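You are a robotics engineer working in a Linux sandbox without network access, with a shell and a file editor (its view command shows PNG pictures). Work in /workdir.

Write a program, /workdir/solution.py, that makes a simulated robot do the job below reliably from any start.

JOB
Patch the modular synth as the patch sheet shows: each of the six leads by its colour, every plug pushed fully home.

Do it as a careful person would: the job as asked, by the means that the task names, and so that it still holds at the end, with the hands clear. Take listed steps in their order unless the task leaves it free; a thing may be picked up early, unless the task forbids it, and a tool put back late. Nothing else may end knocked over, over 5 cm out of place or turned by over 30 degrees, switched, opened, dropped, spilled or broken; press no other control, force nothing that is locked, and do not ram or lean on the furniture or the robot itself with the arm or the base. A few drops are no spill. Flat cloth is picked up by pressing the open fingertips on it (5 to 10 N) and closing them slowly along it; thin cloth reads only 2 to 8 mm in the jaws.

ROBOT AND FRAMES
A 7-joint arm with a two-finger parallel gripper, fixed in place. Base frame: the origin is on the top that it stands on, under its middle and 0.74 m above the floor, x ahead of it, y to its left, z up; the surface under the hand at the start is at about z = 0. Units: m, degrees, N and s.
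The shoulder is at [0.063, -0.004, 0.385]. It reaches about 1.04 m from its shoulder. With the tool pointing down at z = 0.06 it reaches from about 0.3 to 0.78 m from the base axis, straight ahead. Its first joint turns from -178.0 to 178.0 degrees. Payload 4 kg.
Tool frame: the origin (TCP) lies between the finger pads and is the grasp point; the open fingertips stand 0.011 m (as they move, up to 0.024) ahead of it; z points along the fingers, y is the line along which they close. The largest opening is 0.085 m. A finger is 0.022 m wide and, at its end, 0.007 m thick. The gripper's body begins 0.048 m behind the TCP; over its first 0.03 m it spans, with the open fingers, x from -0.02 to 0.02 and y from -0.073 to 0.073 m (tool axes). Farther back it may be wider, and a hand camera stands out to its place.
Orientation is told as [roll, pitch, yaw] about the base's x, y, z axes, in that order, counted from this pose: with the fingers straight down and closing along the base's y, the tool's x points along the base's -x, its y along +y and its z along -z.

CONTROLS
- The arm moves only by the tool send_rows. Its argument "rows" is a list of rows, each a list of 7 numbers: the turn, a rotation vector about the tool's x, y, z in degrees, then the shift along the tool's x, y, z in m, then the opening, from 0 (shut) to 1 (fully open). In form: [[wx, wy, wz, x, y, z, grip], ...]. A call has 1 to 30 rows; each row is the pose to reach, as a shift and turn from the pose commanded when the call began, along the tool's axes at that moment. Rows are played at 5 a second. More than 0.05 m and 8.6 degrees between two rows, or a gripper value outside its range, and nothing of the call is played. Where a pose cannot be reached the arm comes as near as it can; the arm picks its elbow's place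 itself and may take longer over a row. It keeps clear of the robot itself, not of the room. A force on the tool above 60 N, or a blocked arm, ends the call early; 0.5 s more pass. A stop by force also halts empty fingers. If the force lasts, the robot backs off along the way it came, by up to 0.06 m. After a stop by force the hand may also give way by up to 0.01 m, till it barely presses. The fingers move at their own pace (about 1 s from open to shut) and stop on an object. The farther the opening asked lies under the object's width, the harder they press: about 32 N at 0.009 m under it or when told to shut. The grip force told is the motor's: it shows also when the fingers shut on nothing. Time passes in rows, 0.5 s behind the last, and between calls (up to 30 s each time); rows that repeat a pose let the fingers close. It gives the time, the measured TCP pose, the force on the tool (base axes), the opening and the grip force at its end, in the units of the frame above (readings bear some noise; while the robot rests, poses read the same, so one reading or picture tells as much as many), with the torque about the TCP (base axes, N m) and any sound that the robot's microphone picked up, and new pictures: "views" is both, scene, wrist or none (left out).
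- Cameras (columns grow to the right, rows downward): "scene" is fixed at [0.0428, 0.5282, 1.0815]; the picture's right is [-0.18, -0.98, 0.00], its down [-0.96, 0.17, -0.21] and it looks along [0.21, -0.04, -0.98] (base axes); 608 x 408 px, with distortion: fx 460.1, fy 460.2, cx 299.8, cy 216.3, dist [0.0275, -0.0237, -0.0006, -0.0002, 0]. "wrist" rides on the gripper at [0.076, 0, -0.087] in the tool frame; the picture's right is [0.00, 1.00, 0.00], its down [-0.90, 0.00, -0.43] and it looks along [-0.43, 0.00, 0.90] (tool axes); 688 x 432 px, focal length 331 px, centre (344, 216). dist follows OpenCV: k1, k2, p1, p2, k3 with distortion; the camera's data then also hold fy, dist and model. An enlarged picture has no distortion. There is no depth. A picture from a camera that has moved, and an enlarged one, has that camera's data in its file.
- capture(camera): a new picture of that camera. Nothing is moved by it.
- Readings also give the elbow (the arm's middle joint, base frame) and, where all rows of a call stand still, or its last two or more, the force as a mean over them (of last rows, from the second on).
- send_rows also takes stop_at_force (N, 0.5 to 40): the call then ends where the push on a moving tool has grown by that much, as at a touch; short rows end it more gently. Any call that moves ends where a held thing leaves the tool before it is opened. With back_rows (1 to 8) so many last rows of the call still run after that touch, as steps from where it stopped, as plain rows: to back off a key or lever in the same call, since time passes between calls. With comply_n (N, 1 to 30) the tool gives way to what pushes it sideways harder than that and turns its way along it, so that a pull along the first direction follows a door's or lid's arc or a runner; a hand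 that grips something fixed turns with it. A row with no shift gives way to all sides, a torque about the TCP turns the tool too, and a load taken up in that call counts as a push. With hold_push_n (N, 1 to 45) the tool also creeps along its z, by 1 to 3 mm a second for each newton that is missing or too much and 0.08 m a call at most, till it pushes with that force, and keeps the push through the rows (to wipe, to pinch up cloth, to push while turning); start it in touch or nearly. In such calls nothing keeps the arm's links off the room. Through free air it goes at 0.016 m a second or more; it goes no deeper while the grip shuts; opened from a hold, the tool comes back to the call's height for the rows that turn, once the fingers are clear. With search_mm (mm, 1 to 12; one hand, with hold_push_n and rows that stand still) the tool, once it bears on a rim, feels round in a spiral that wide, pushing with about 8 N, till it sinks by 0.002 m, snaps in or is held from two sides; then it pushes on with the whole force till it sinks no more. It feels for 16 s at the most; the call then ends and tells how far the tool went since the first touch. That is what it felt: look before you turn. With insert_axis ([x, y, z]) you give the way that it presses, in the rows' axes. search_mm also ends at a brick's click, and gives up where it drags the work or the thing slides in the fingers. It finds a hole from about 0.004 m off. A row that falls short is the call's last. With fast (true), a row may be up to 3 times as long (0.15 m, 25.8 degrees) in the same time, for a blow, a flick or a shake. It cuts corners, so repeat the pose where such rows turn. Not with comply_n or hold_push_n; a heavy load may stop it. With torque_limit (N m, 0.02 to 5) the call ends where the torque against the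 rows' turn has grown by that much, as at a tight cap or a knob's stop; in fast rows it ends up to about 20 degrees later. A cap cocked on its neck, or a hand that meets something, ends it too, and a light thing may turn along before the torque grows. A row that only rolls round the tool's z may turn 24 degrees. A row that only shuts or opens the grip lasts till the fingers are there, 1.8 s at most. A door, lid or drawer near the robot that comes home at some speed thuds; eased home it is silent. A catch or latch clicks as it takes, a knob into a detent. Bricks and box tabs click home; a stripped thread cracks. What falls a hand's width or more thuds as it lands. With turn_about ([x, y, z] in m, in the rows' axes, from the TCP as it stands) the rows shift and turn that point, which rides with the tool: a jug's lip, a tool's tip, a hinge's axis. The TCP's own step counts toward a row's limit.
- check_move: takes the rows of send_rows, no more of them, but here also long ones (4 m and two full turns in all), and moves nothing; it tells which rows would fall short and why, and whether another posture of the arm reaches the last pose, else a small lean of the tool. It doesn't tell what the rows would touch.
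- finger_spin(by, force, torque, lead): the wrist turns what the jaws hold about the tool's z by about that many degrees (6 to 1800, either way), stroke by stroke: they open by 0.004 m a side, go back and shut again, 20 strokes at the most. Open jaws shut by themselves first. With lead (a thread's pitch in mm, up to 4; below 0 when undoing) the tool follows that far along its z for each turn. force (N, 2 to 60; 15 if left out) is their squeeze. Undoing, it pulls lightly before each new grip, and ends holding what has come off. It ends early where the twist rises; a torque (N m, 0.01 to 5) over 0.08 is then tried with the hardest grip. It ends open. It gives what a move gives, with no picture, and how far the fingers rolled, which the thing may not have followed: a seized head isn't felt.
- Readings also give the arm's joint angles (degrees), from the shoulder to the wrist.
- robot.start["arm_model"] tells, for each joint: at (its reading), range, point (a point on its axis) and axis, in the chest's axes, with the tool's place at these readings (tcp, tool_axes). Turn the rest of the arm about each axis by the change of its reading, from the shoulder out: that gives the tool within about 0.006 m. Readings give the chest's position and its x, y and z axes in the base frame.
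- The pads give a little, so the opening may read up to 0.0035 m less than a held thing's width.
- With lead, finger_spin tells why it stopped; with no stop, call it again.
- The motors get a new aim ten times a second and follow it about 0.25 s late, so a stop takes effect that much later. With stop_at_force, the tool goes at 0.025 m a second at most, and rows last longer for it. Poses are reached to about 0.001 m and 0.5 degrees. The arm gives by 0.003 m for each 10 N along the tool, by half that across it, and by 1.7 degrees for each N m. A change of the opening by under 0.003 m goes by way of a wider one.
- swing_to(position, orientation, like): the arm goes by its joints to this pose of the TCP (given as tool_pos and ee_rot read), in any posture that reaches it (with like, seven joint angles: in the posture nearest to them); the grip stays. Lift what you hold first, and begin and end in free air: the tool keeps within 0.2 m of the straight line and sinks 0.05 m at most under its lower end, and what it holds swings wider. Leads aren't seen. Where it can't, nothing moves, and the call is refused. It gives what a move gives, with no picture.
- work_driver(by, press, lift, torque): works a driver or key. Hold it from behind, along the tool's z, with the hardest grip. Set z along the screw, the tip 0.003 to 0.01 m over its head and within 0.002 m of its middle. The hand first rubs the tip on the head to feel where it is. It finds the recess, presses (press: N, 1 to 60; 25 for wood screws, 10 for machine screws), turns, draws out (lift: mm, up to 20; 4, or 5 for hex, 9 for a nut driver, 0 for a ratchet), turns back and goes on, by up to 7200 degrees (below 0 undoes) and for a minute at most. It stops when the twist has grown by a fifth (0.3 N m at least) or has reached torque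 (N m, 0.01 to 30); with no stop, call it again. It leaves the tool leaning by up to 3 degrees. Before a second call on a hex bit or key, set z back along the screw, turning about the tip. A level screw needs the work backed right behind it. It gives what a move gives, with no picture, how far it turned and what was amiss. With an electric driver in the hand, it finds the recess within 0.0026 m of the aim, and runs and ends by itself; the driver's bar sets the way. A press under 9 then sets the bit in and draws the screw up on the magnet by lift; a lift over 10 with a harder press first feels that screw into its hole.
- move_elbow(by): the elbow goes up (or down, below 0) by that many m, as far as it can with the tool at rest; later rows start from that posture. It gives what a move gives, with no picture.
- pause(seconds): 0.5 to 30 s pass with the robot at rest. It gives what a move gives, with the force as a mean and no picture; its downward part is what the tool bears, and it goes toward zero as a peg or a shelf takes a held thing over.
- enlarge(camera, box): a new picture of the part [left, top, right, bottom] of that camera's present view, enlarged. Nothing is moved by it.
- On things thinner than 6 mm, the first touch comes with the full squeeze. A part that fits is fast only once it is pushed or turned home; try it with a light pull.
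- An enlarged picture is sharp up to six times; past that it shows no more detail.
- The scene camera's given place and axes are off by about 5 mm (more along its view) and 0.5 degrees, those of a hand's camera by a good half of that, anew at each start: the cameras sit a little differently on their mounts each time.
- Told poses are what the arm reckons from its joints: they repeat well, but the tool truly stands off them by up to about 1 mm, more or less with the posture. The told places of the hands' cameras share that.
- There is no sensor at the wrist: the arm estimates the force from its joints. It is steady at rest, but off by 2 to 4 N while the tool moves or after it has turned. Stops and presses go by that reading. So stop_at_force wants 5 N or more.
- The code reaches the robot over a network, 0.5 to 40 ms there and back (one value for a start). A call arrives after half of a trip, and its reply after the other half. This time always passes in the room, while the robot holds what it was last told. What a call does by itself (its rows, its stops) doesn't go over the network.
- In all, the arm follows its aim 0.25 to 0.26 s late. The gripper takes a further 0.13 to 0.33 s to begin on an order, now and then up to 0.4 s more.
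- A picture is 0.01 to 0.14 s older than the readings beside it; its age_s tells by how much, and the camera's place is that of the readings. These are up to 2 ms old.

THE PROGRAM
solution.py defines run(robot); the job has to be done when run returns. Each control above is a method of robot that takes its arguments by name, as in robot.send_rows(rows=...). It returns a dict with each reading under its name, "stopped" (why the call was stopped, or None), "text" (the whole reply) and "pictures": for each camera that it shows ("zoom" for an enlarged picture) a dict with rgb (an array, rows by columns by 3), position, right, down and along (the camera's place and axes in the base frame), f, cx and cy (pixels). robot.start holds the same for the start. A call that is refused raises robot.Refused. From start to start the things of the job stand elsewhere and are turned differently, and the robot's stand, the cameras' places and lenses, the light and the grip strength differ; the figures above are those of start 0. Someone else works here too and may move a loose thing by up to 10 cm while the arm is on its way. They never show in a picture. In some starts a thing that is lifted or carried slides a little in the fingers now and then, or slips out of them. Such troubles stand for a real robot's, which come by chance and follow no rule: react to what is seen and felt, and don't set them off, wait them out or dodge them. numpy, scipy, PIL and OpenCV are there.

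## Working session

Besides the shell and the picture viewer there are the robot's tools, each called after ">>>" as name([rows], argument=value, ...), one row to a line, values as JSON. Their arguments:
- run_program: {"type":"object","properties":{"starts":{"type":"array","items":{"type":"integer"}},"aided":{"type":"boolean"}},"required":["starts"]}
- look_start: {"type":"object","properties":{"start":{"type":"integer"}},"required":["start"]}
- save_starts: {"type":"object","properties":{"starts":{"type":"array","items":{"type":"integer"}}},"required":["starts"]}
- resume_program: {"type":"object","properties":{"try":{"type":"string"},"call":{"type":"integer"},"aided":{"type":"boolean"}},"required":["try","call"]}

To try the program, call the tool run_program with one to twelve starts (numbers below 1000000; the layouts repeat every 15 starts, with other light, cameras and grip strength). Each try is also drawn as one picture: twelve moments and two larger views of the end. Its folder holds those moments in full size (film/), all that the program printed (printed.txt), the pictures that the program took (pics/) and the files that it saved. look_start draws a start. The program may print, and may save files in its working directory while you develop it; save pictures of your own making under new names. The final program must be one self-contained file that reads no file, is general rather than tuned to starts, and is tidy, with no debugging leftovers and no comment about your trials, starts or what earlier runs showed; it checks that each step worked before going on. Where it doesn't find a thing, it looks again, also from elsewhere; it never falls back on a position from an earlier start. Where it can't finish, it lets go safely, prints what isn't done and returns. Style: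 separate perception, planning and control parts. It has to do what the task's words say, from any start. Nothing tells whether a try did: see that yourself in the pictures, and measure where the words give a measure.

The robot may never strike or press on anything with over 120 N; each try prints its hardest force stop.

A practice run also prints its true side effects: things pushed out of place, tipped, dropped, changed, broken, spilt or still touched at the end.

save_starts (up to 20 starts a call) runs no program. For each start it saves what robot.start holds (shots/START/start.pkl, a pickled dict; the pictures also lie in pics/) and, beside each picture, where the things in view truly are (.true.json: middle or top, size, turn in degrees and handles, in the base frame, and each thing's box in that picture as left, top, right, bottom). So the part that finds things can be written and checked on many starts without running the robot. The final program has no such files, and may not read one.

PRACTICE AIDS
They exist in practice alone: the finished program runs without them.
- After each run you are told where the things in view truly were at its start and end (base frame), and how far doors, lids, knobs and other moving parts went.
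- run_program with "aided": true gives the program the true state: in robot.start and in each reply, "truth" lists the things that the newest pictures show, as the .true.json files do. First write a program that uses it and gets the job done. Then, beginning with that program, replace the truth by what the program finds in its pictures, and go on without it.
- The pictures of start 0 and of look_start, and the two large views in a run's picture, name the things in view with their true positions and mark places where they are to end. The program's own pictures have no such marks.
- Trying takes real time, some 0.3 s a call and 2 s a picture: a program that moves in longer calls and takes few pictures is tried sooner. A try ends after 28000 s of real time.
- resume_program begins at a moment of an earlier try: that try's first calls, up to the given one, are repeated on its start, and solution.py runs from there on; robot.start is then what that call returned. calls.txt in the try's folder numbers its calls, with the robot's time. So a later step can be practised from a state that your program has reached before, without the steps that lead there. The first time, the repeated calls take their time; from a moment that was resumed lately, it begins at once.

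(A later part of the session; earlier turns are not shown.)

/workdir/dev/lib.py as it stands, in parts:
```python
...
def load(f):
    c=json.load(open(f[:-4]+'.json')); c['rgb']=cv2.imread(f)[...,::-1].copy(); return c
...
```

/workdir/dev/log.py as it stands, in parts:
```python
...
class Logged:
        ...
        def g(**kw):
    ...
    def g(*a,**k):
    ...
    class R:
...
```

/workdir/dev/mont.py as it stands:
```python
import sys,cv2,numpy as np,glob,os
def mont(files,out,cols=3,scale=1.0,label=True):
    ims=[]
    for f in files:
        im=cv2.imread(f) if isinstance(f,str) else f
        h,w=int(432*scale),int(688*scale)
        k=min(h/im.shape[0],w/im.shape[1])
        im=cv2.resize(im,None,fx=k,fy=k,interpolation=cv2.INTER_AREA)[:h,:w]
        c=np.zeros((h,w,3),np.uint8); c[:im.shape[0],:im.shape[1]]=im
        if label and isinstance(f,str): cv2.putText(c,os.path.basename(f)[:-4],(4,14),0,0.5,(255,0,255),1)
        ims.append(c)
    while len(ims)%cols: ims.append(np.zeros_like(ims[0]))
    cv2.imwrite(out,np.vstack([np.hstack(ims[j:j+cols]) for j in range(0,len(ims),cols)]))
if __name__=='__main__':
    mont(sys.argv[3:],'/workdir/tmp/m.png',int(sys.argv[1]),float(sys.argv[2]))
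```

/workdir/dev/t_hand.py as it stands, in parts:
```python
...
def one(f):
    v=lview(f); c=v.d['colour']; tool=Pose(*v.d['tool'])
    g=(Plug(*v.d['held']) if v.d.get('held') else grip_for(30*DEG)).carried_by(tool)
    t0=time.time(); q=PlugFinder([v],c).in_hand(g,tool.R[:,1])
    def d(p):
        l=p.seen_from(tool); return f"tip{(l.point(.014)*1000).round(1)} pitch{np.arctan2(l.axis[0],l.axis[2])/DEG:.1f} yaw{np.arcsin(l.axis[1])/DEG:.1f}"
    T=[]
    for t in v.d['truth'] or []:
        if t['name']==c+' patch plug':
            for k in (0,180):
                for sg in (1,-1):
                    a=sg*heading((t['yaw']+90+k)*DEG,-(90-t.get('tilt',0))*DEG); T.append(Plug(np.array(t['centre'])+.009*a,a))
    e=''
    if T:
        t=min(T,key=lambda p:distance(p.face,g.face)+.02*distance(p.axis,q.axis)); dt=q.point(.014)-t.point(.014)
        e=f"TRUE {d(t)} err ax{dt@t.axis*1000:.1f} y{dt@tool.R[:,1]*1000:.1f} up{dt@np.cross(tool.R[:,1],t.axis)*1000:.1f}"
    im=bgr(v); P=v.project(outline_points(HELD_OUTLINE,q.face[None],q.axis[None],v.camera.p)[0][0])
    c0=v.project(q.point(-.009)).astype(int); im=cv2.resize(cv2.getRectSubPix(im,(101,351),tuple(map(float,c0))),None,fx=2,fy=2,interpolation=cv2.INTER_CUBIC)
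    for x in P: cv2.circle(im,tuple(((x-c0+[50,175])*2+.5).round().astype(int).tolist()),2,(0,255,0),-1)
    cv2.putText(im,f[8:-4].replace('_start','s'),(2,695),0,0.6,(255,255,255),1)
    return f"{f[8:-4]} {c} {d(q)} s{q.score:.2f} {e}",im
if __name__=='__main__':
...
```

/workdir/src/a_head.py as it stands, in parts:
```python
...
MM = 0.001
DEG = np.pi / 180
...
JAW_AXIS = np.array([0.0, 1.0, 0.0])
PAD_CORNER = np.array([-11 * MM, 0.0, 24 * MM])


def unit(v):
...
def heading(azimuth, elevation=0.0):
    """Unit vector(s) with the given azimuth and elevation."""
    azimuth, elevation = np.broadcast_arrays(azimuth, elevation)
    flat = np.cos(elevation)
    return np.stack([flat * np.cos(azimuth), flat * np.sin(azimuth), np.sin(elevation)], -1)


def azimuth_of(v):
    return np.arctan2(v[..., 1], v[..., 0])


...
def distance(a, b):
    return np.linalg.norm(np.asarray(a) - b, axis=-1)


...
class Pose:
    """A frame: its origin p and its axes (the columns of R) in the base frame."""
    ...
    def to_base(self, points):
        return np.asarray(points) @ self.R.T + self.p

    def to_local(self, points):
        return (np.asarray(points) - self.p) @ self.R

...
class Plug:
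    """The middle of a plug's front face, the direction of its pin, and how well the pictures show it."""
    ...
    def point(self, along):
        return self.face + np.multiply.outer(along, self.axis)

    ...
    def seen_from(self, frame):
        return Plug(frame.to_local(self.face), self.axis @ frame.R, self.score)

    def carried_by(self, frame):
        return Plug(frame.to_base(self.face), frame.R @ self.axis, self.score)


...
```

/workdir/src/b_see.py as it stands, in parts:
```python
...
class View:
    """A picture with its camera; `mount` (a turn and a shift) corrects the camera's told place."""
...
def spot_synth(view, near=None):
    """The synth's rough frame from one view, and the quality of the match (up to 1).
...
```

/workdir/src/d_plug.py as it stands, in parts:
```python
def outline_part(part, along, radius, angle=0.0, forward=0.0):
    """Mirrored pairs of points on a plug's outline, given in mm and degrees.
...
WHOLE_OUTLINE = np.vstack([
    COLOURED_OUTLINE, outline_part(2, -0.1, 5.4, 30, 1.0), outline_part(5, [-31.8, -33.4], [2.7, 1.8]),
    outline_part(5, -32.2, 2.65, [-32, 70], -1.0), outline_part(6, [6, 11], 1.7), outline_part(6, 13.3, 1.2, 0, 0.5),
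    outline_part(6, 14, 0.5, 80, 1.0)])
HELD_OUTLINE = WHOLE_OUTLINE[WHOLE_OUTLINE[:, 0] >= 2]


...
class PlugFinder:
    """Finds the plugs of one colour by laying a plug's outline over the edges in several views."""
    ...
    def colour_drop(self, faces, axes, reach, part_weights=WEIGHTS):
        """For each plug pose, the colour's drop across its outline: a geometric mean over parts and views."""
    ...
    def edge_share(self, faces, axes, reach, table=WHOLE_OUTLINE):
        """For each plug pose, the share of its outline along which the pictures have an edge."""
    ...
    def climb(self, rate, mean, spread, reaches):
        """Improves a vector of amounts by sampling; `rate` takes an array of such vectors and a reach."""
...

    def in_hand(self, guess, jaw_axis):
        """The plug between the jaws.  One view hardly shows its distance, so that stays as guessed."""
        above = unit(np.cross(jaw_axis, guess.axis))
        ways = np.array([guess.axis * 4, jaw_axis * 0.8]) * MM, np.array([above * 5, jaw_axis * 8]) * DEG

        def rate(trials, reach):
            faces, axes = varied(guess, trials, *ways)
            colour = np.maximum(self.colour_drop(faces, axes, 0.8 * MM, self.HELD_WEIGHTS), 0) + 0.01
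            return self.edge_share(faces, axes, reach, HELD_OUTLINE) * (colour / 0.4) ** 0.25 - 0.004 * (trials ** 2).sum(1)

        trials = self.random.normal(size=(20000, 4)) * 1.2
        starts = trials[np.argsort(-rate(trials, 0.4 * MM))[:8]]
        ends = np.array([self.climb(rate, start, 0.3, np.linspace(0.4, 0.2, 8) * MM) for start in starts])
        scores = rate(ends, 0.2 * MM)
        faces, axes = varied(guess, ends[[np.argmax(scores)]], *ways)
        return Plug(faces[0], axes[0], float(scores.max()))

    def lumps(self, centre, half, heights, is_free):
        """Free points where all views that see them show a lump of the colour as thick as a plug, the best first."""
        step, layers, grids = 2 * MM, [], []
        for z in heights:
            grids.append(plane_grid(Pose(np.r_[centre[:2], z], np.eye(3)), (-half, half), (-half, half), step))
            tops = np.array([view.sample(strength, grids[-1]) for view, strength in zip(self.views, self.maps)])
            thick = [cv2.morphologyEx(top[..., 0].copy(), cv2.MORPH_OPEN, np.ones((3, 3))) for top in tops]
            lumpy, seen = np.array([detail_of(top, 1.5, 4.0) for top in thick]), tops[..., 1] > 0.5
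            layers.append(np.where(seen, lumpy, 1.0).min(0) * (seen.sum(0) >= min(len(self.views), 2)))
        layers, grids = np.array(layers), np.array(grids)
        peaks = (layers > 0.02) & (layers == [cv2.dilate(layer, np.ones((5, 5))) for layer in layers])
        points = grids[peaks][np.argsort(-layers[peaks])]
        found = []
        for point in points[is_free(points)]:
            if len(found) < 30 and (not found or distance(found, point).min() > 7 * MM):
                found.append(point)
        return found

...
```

View /workdir/tmp/m.png

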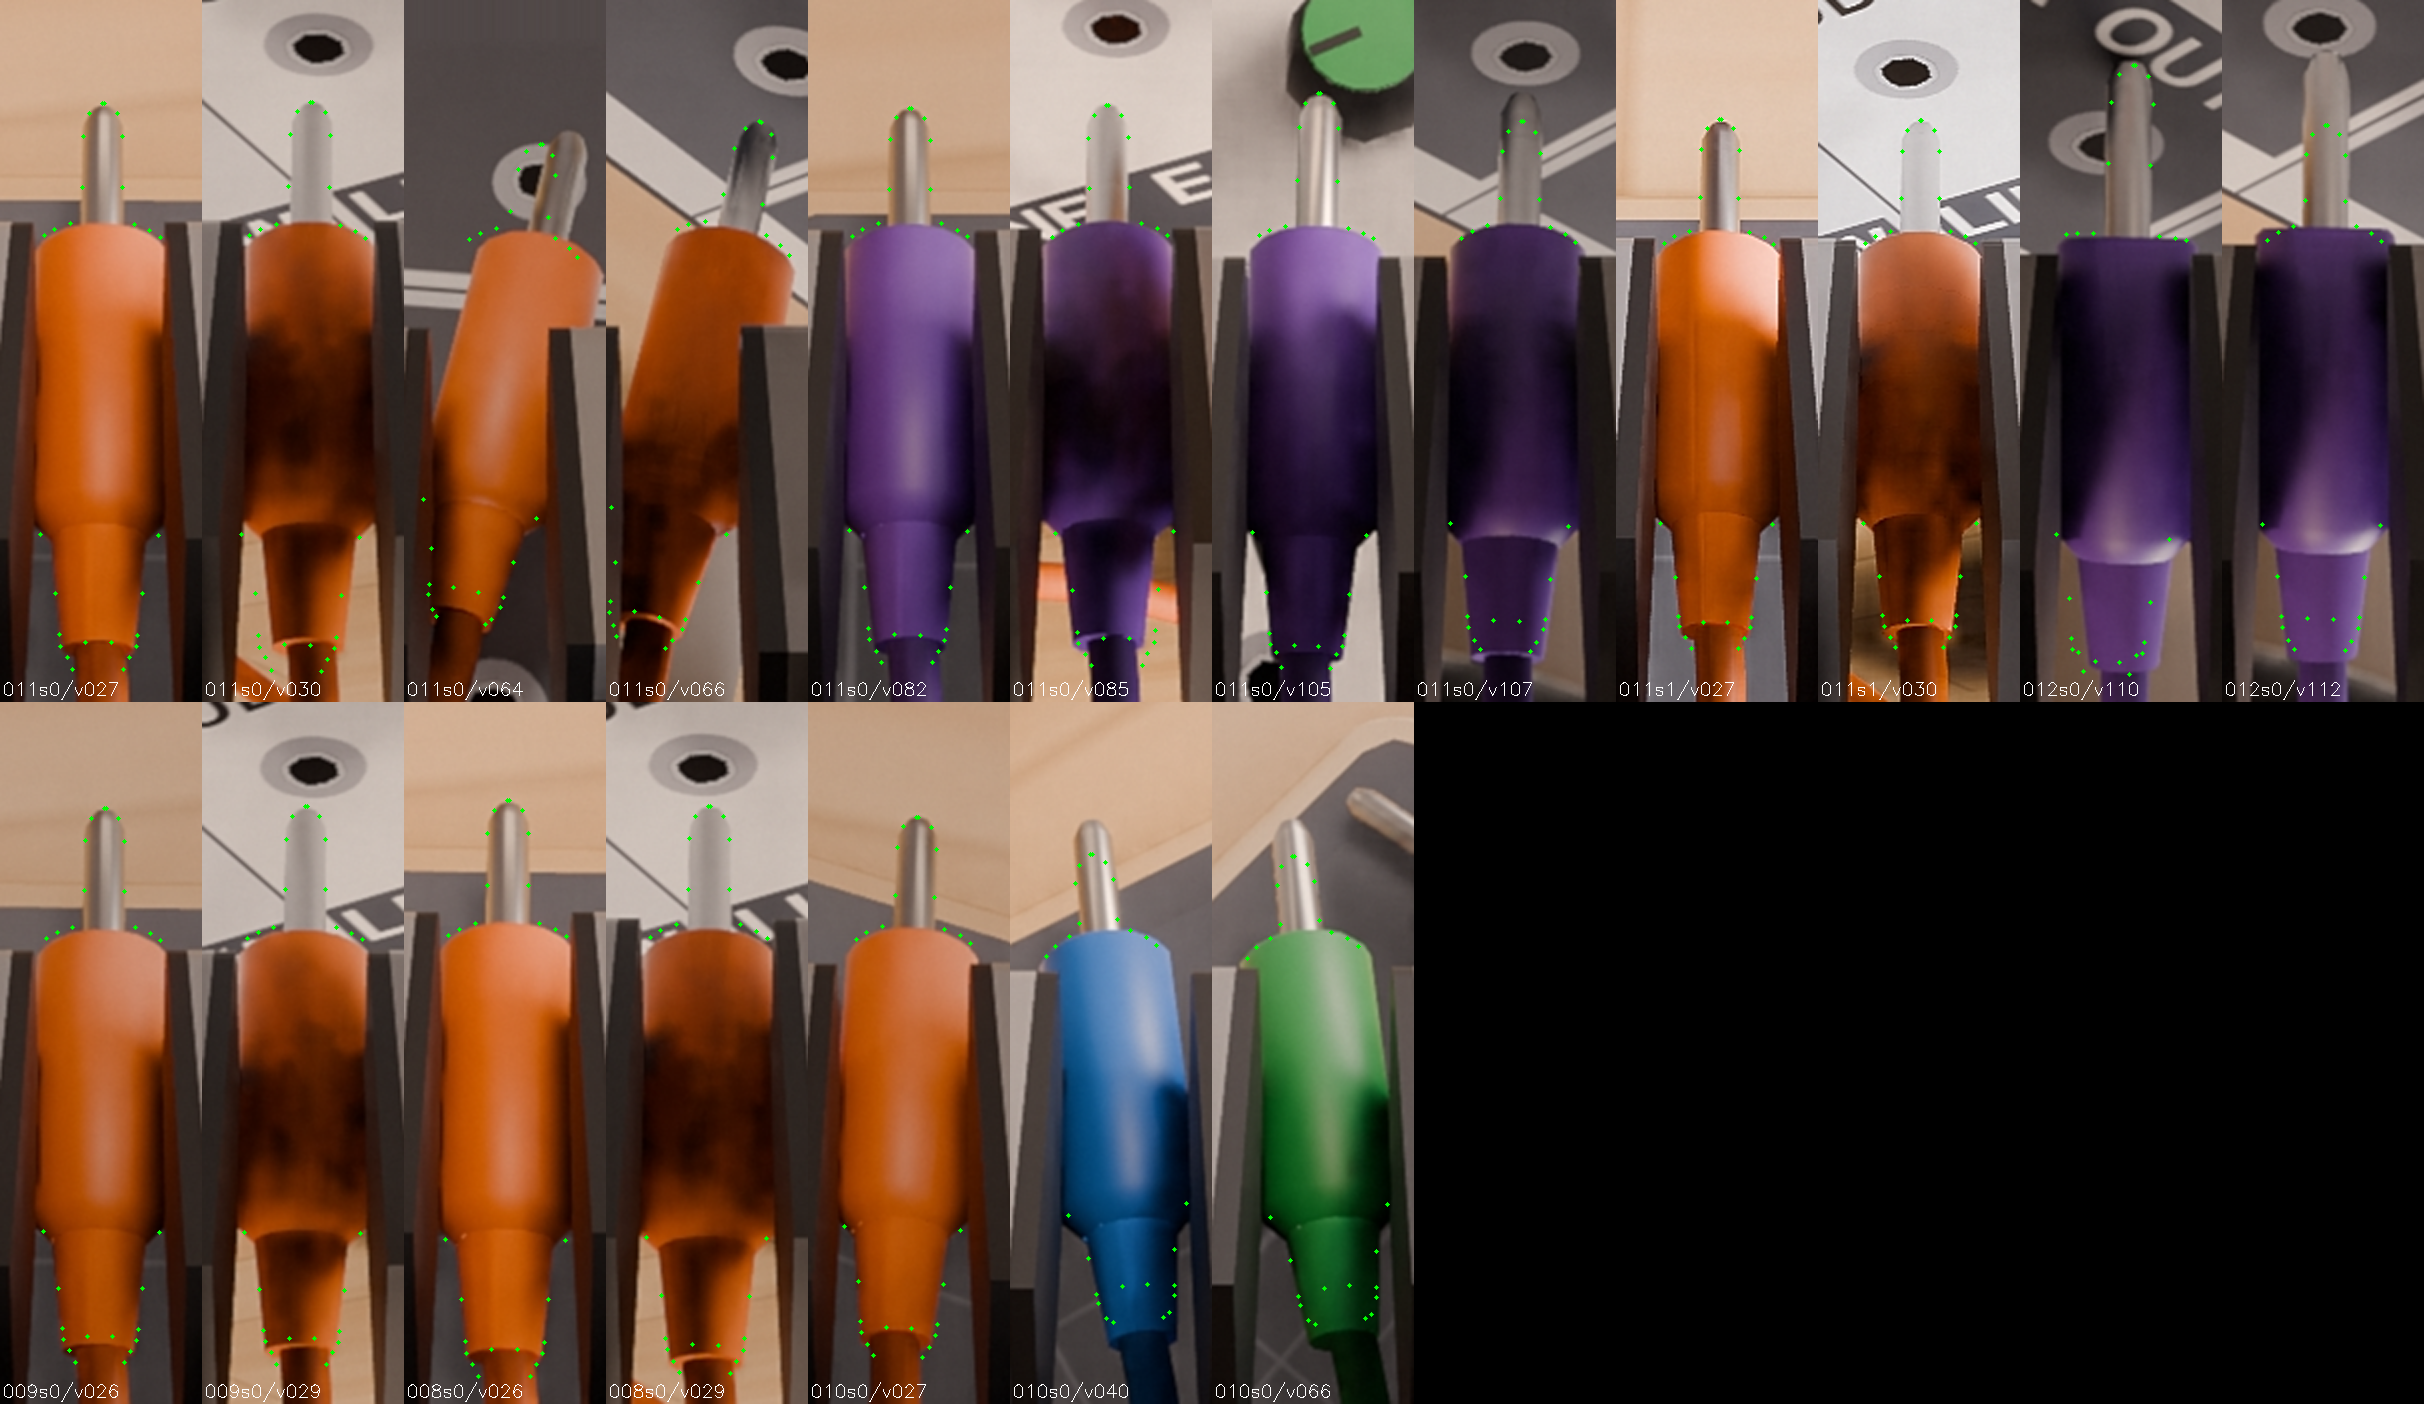

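```bash
cd /workdir && python - <<'E'
import re
s=open('src/d_plug.py').read()
s=s.replace('''HELD_OUTLINE = WHOLE_OUTLINE[WHOLE_OUTLINE[:, 0] >= 2]
''','''HELD_OUTLINE = np.vstack([
    outline_part(2, -0.3, 5.2, [25, 38, 50, 62, 72], 1.0), outline_part(3, [-22.9, -23.6], [5.0, 4.3], -12, -0.7),
    outline_part(3, -24.3, 3.6, [45, 75], -1.0), outline_part(4, [-27, -29, -31], [3.25, 3.05, 2.8]),
    outline_part(5, -32.2, 2.65, [20, 45, 75], -1.0), outline_part(6, [4, 7.5, 11], 1.7),
    outline_part(6, [12.9, 13.4, 13.75, 13.95], [1.55, 1.2, 0.75, 0.25], 0, [0.35, 0.65, 0.85, 1.0])])
''')
a=s.index('    def in_hand'); b=s.index('    def lumps')
s=s[:a]+'''    def in_hand(self, held, tool):
        """The plug in the tool frame, after it has slid and turned between the pads from the pose `held`.

        One view hardly shows its distance, so its axis is taken to pass the same spot of the pads still.
        """
        reach = (held.face - PAD_SPOT) @ held.axis
        pivot = held.point(-reach) * [1, 0, 1]
        units, spread = np.array([MM, MM, DEG, DEG]), np.array([6, 1, 8, 10])
        usual = np.array([reach, 0, 0, np.arctan2(held.axis[0], held.axis[2])]) / units

        def plugs(trials):
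            ahead, aside, yaw, pitch = (trials * units).T
            axes = heading(pitch, yaw)[:, [1, 2, 0]]
            return pivot + ahead[:, None] * axes + np.outer(aside, JAW_AXIS), axes

        def rate(trials, reach):
            faces, axes = plugs(trials)
            faces, axes = tool.to_base(faces), axes @ tool.R.T
            colour = np.maximum(self.colour_drop(faces, axes, 0.8 * MM, self.HELD_WEIGHTS), 0) + 0.01
            oddness = (((trials - usual) / spread) ** 2).sum(1)
            return self.edge_share(faces, axes, reach, HELD_OUTLINE) * (colour / 0.4) ** 0.25 - 0.004 * oddness

        def sweep(middle, spans, steps, reach, keep=1):
            ranges = [np.arange(-span, span + step / 2, step) for span, step in zip(spans, steps)]
            trials = middle + np.stack(np.meshgrid(*ranges), -1).reshape(-1, 4)
            return trials[np.argsort(-rate(trials, reach))[:keep]]

        ends = []
        for start in sweep(usual, (14, 2, 18, 0), (0.7, 0.5, 1.5, 1), 0.45 * MM, 4):
            start = sweep(start + [0, 0, 0, 5], (5, 0, 0, 27), (0.25, 1, 1, 1), 0.3 * MM)[0]
            start = sweep(start, (0, 1.6, 5, 0), (1, 0.2, 0.5, 1), 0.3 * MM)[0]
            start = sweep(start, (5, 0, 0, 20), (0.25, 1, 1, 1), 0.25 * MM)[0]
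            ends.append(self.climb(rate, start, np.array([0.2, 0.2, 0.5, 1]), [0.2 * MM] * 5))
        scores = rate(np.array(ends), 0.2 * MM)
        faces, axes = plugs(ends[np.argmax(scores)][None])
        return Plug(faces[0], axes[0], float(scores.max()))

'''+s[b:]
open('src/d_plug.py','w').write(s)
s=open('src/a_head.py').read()
s=s.replace("PAD_CORNER = np.array([-11 * MM, 0.0, 24 * MM])\n","PAD_CORNER = np.array([-11 * MM, 0.0, 24 * MM])\nPAD_SPOT = np.array([-7 * MM, 0.0, 20 * MM])  # about where the pads press on a plug\n")
open('src/a_head.py','w').write(s)
s=open('dev/t_hand.py').read()
s=s.replace("q=PlugFinder([v],c).in_hand(g,tool.R[:,1])","q=PlugFinder([v],c).in_hand(g.seen_from(tool),tool).carried_by(tool); dt0=time.time()-t0").replace("s{q.score:.2f} {e}","s{q.score:.2f} {dt0:.1f}s {e}")
open('dev/t_hand.py','w').write(s)
E
cd dev; python t_hand.py 011_start0 011_start1 012_start0 009_start0:26,29 008_start0:26,29 010_start0:27,40,66
```

```text
011_start0/v027 orange tip[ 8.8  0.5 47. ] pitch30.3 yaw0.4 s0.42 0.5s TRUE tip[ 8.4 -0.6 45.3] pitch30.7 yaw0.1 err ax1.6 y1.1 up-0.5
011_start0/v030 orange tip[ 8.8  0.5 45.4] pitch31.8 yaw1.0 s0.38 0.4s TRUE tip[ 8.2  0.9 44.7] pitch30.9 yaw1.3 err ax0.9 y-0.4 up0.1
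011_start0/v064 orange tip[13.2  8.  54.1] pitch30.6 yaw13.2 s0.40 0.4s TRUE tip[11.5  8.  53.2] pitch29.4 yaw12.6 err ax1.5 y-0.0 up1.0
011_start0/v066 orange tip[12.   7.7 54.1] pitch29.1 yaw12.7 s0.39 0.6s TRUE tip[11.8  7.  53.4] pitch30.1 yaw12.1 err ax0.8 y0.7 up-0.1
011_start0/v082 purple tip[ 9.   0.3 47.7] pitch30.0 yaw-0.3 s0.38 0.5s 
011_start0/v085 purple tip[ 9.2  0.1 46.3] pitch31.5 yaw-0.4 s0.35 0.4s 
011_start0/v105 purple tip[13.8  1.  46.3] pitch38.3 yaw0.9 s0.47 0.4s 
011_start0/v107 purple tip[12.1  1.2 45.7] pitch36.5 yaw1.3 s0.40 0.4s 
011_start1/v027 orange tip[ 8.7  0.  47.4] pitch29.8 yaw0.7 s0.40 0.5s TRUE tip[ 6.9  0.2 46.9] pitch29.2 yaw0.2 err ax1.3 y-0.1 up1.3
011_start1/v030 orange tip[ 8.2 -0.1 45.9] pitch30.4 yaw1.2 s0.32 0.4s TRUE tip[ 8.2 -0.1 46.8] pitch31.1 yaw-0.5 err ax-0.8 y-0.0 up0.5
012_start0/v110 purple tip[18.7  0.5 37.9] pitch55.1 yaw0.8 s0.49 0.4s 
012_start0/v112 purple tip[18.8  1.  37.6] pitch55.7 yaw0.3 s0.46 0.5s 
009_start0/v026 orange tip[10.5  0.3 46.9] pitch33.0 yaw0.9 s0.39 0.5s TRUE tip[10.4 -0.2 46.8] pitch33.1 yaw0.7 err ax0.2 y0.5 up0.0
009_start0/v029 orange tip[10.   0.6 45.9] pitch33.1 yaw1.2 s0.40 0.4s TRUE tip[10.5 -0.2 46.8] pitch34.1 yaw-1.0 err ax-1.0 y0.7 up0.0
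008_start0/v026 orange tip[ 8.1 -0.  45.4] pitch30.7 yaw0.7 s0.40 0.4s TRUE tip[ 7.3 -0.6 44.4] pitch30.6 yaw0.7 err ax1.3 y0.6 up0.2
008_start0/v029 orange tip[ 7.8  0.5 44.3] pitch31.3 yaw1.9 s0.34 0.5s TRUE tip[ 8.4  0.5 44.7] pitch31.6 yaw-0.4 err ax-0.6 y0.1 up-0.2
010_start0/v027 orange tip[ 9.7  1.2 49.2] pitch29.7 yaw2.3 s0.41 0.4s TRUE tip[ 8.6  0.2 48.8] pitch29.0 yaw1.6 err ax0.9 y1.1 up0.7
010_start0/v040 blue tip[10.1 -3.3 49.4] pitch30.2 yaw-5.4 s0.38 0.4s TRUE tip[ 9.8 -3.  48.6] pitch30.0 yaw-5.6 err ax0.9 y-0.3 up-0.1
010_start0/v066 green tip[ 9.7 -3.3 49.6] pitch29.3 yaw-5.7 s0.38 0.4s TRUE tip[ 9.6 -3.4 48.8] pitch29.8 yaw-5.3 err ax0.7 y0.1 up-0.4
```

View /workdir/tmp/m.png

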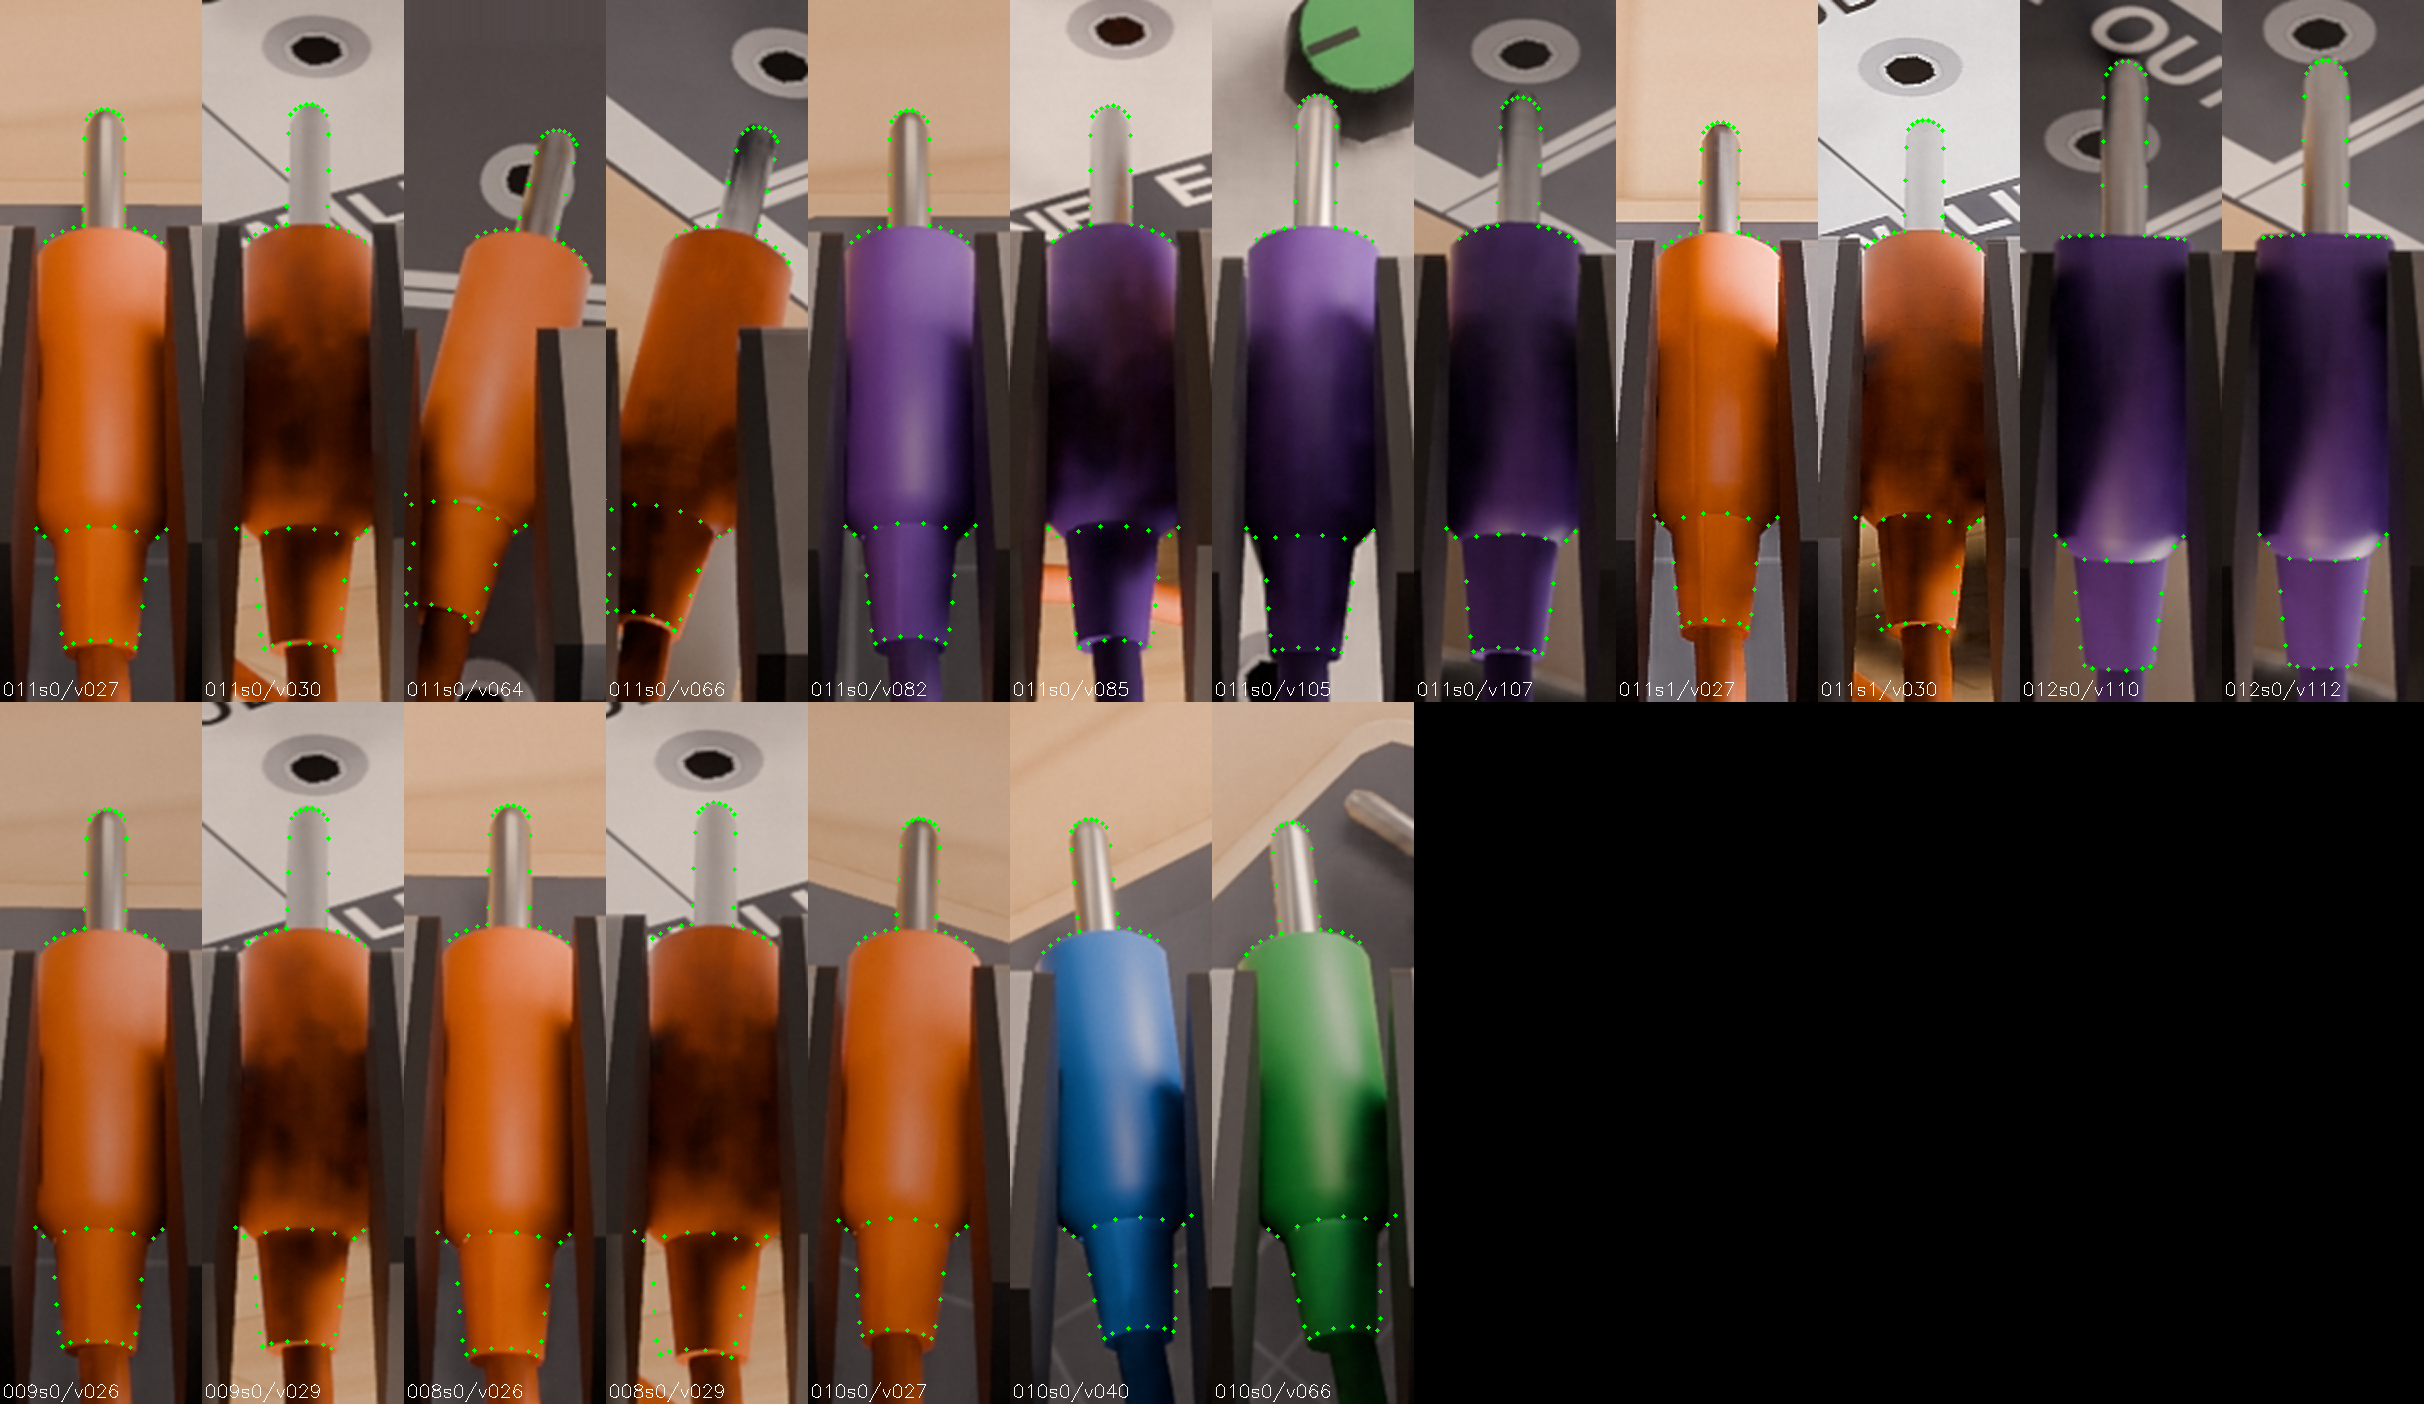

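```bash
cd /workdir && cat dev/e9.py; cat runs/013_start0/printed.txt | head -60; cat dev/t_plan.py; ls runs/011_start2
```

```text
def run(robot):
    j,_=load_state(robot,'/workdir/runs/011_start0/state_orange.pkl'); S=j.synth; arm=j.arm; K=j.kinematics
    c='orange'; a0=azimuth_of(S.R[:,0])
    d=Insertion(S,(1,8),None,laying_place(S,(1,8)))
    plan=plan_transfer(j.room,arm.posture,j.loose[c],d)
    held,lean=j.pick(c,j.loose[c],plan,d)
    arm.move(d.route(K,held,arm.aim,lean)[:2],speed=0.14,blend=4)
    def P(face,n,droop,tilt):
        f=S.to_base(np.array(face)*MM); p=carrying(held,f,a0+n*DEG); T=turn(tilt*DEG*np.cross(UP,heading(a0+droop*DEG)))
        return Pose(f+T@(p.p-f),T@p.R)
    for n0,n,droop,tip,via in [(60,60,150,(30,45),70),(60,60,180,(20,50),50),(105,105,170,(30,45),70),(60,60,150,(40,20),130),(105,105,170,(40,20),130),(-30,60,150,(30,45),70),(60,60,240,(10,60),60),(140,105,200,(40,20),130)]:
        L('VARIANT',n0,n,droop,tip,via)
        o=np.array(tip)-60*heading(droop*DEG)[:2]
        arm.move([P((*o,285),n0,droop,30)],speed=0.14,blend=4)
        arm.move([P((*o,215),n0,droop,30)],speed=0.14,blend=4)
        arm.look()
        arm.move([P((*o,195),n0,droop,30),P((150,via,140),n0,droop,20),P((224,40,75),n,droop,0),P((224,40,16),n,droop,0)],speed=0.14,blend=4)
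        j.robot.pause(seconds=2)
        j.robot.enlarge(camera='scene',box=[330,80,530,260])
        arm.move([P((224,40,75),n,droop,0),P((150,50,200),n,droop,10),P((100,50,285),n,droop,20)],speed=0.14,blend=4)
from lib import *
LAY=pickle.load(open('lay.pkl','rb'))
for s in map(int,sys.argv[1:]):
    st=pickle.load(open(f'../shots/{s}/start.pkl','rb'))
    kin=Kinematics(st); room=Room(kin); S=Pose(*LAY[s])
    room.add_synth(S); room.floor=room.CLUTTER_HEIGHT
    room.add_sheet(Sheet(Pose(np.array([0.60,0.45,0.093]),np.column_stack([[0,-1,0],[.5,0,.866],[-.866,0,.5]])),0.0387,{}))
    U,V=S.R[:,0],S.R[:,1]
    T=[]
    for f in glob.glob(f'../shots/{s}/pics/*.true.json'): T+=json.load(open(f))['things']
    P=[t for t in T if 'plug' in t['name']]
    cols=list(HUES)
    t=max(P,key=lambda t:S.to_local(t['centre'])[1]); ax=heading(np.radians(t['yaw']+90)); ax*=np.sign(ax@V)
    c0=np.array(t['centre'])-cols.index(t['name'].split()[0])*0.04*np.cross(UP,ax)
    if S.to_local(c0)[1]<0.03: c0+=0.266*ax
    print(s,S.p,np.degrees(azimuth_of(V)).round(),'base',S.to_local(kin.shoulder)[:2],'yellow far',S.to_local(c0)[:2],np.degrees(azimuth_of(ax@S.R)).round())
    cur=np.radians(st['joint angles'])
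    def show(p): return 'NONE                  ' if p is None else f"c{p.cost:4.1f} s{p.grasp.slant/DEG:.0f} k{p.grasp.skew/DEG:4.0f} l{(p.lean-azimuth_of(U))/DEG%360:4.0f} "
    for c,o,i in [('orange',7,8),('purple',5,9),('blue',4,7),('red',3,6),('green',1,4),('yellow',0,2)]:
        t0=time.time()
        plug=Plug(c0+cols.index(c)*0.04*np.cross(UP,ax)+0.009*ax,ax)
        laid=laying_place(S,(1,i))
        a=plan_transfer(room,cur,plug,Insertion(S,(1,i),laid=laid))
        J=S.to_base(jack_place((1,i))); room.add_plug((1,i),Plug(J,-UP))
        dip=25*DEG*(c=='green')
        b=[plan_transfer(room,cur,Plug(laid.face+UP*.004*(c=='green'),S.R@heading(az*DEG,-dip)),Insertion(S,(0,o),anchor=J)) for az in (160,185)]
        room.add_plug((0,o),Plug(S.to_base(jack_place((0,o))),-UP))
        print(f'  {c:7}',show(a),'|',*map(show,b),round(time.time()-t0,1),flush=True)
calls.txt
film
film.png
log.txt
pics
printed.txt
solution.py
v003.pkl
v003.png
v005.pkl
v005.png
```

```bash
cd /workdir/dev && python mont.py 2 1.4 ../runs/011_start2/v003.png ../runs/011_start2/v005.png ../runs/011_start1/v003.png ../runs/011_start1/v005.png; cat > t_q.py <<'E'
from lib import *
from multiprocessing import Pool
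cv2.setNumThreads(1)
LAY=pickle.load(open('lay.pkl','rb'))
def one(s):
    st=pickle.load(open(f'../shots/{s}/start.pkl','rb')); out=f'{s:3d}'
    for cam in ('scene','wrist'):
        r,q=spot_synth(View(st['pictures'][cam])); out+=f" {cam} q{q:.2f} err{distance(r.p,LAY[s%15][0])*1000:.0f}"
    T=[]
    for f in glob.glob(f'../shots/{s}/pics/*.true.json'): T+=json.load(open(f))['things']
    S=Pose(*LAY[s%15])
    return out+f" synth {S.p.round(2)} {azimuth_of(S.R[:,0])/DEG:.0f} tool {st['tool_pos']} "+str({t['name']:(S.to_local(t['centre']).round(2).tolist(),t.get('yaw')) for t in T if 'plug' not in t['name'] and 'centre' in t and ('sheet' in t['name'] or 'stand' in t['name'])})
for l in Pool(2).imap(one,sorted(int(x) for x in os.listdir('../shots'))): print(l)
E
python t_q.py
```

```text
  0 scene q0.69 err0 wrist q0.50 err14 synth [0.28 0.3  0.06] -92 tool [0.4204, 0.3368, 0.317] {}
  1 scene q0.72 err0 wrist q0.44 err350 synth [0.28 0.22 0.06] -92 tool [0.4955, 0.0929, 0.3165] {}
  2 scene q0.65 err0 wrist q0.41 err74 synth [0.23 0.3  0.06] -76 tool [0.4366, 0.3234, 0.269] {}
  3 scene q0.74 err0 wrist q0.39 err285 synth [0.35 0.05 0.06] -124 tool [0.4893, -0.0149, 0.3037] {}
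  4 scene q0.70 err0 wrist q0.68 err11 synth [0.26 0.27 0.06] -88 tool [0.358, 0.3017, 0.2944] {}
  5 scene q0.74 err0 wrist q0.51 err10 synth [0.24 0.25 0.06] -76 tool [0.4371, 0.3232, 0.3379] {}
  6 scene q0.62 err0 wrist q0.55 err10 synth [0.25 0.29 0.06] -96 tool [0.2795, 0.4422, 0.2837] {}
  7 scene q0.76 err0 wrist q0.48 err552 synth [0.26 0.3  0.06] -92 tool [-0.0649, 0.4552, 0.3426] {}
  8 scene q0.72 err0 wrist q0.60 err18 synth [0.24 0.29 0.06] -88 tool [0.2368, 0.47, 0.2909] {}
  9 scene q0.71 err0 wrist q0.41 err351 synth [ 0.37 -0.2   0.06] 180 tool [0.5172, -0.0199, 0.3073] {}
 10 scene q0.63 err0 wrist q0.62 err21 synth [0.29 0.22 0.06] -92 tool [0.2101, 0.4094, 0.3339] {}
 11 scene q0.59 err0 wrist q0.38 err562 synth [0.28 0.17 0.06] -88 tool [0.1705, 0.4887, 0.3061] {}
 12 scene q0.77 err0 wrist q0.63 err5 synth [0.25 0.27 0.06] -92 tool [0.2761, 0.3805, 0.2673] {}
 13 scene q0.72 err0 wrist q0.44 err560 synth [0.22 0.29 0.06] -80 tool [-0.1041, 0.4477, 0.3708] {}
 14 scene q0.60 err0 wrist q0.64 err7 synth [0.24 0.31 0.06] -92 tool [0.2663, 0.3752, 0.3538] {}
 19 scene q0.67 err5 wrist q0.65 err7 synth [0.26 0.27 0.06] -88 tool [0.35, 0.35, 0.3281] {}
 21 scene q0.64 err9 wrist q0.45 err347 synth [0.25 0.29 0.06] -96 tool [0.4386, 0.2313, 0.2735] {}
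 23 scene q0.46 err52 wrist q0.54 err18 synth [0.24 0.29 0.06] -88 tool [0.2092, 0.4406, 0.2709] {}
 25 scene q0.74 err20 wrist q0.43 err718 synth [0.29 0.22 0.06] -92 tool [-0.0581, 0.4615, 0.3515] {}
 27 scene q0.59 err11 wrist q0.39 err552 synth [0.25 0.27 0.06] -92 tool [-0.0501, 0.4556, 0.3446] {}
 29 scene q0.65 err29 wrist q0.67 err7 synth [0.24 0.31 0.06] -92 tool [0.2828, 0.4195, 0.3092] {}
 34 scene q0.64 err25 wrist q0.61 err7 synth [0.26 0.27 0.06] -88 tool [0.3219, 0.4376, 0.3282] {}
 36 scene q0.66 err9 wrist q0.54 err3 synth [0.25 0.29 0.06] -96 tool [0.1195, 0.41, 0.347] {}
 38 scene q0.43 err339 wrist q0.59 err22 synth [0.24 0.29 0.06] -88 tool [0.133, 0.4405, 0.3374] {}
 40 scene q0.72 err16 wrist q0.57 err16 synth [0.29 0.22 0.06] -92 tool [0.3894, 0.3814, 0.3478] {}
 42 scene q0.71 err27 wrist q0.39 err622 synth [0.25 0.27 0.06] -92 tool [-0.0352, 0.448, 0.3055] {}
 44 scene q0.70 err15 wrist q0.38 err345 synth [0.24 0.31 0.06] -92 tool [0.494, 0.2278, 0.3558] {}
 49 scene q0.47 err11 wrist q0.65 err7 synth [0.26 0.27 0.06] -88 tool [0.2026, 0.4635, 0.3471] {}
 51 scene q0.58 err29 wrist q0.52 err10 synth [0.25 0.29 0.06] -96 tool [0.3307, 0.4347, 0.2978] {}
 53 scene q0.61 err21 wrist q0.38 err318 synth [0.24 0.29 0.06] -88 tool [0.4482, 0.2684, 0.2842] {}
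 55 scene q0.61 err11 wrist q0.50 err14 synth [0.29 0.22 0.06] -92 tool [0.1929, 0.4577, 0.3108] {}
 57 scene q0.72 err21 wrist q0.52 err7 synth [0.25 0.27 0.06] -92 tool [0.3977, 0.368, 0.3207] {}
 59 scene q0.70 err14 wrist q0.44 err14 synth [0.24 0.31 0.06] -92 tool [0.3964, 0.2532, 0.2659] {}
 64 scene q0.69 err0 wrist q0.59 err7 synth [0.26 0.27 0.06] -88 tool [0.2347, 0.3972, 0.2772] {}
 66 scene q0.64 err20 wrist q0.39 err397 synth [0.25 0.29 0.06] -96 tool [0.4671, 0.2026, 0.3612] {}
```

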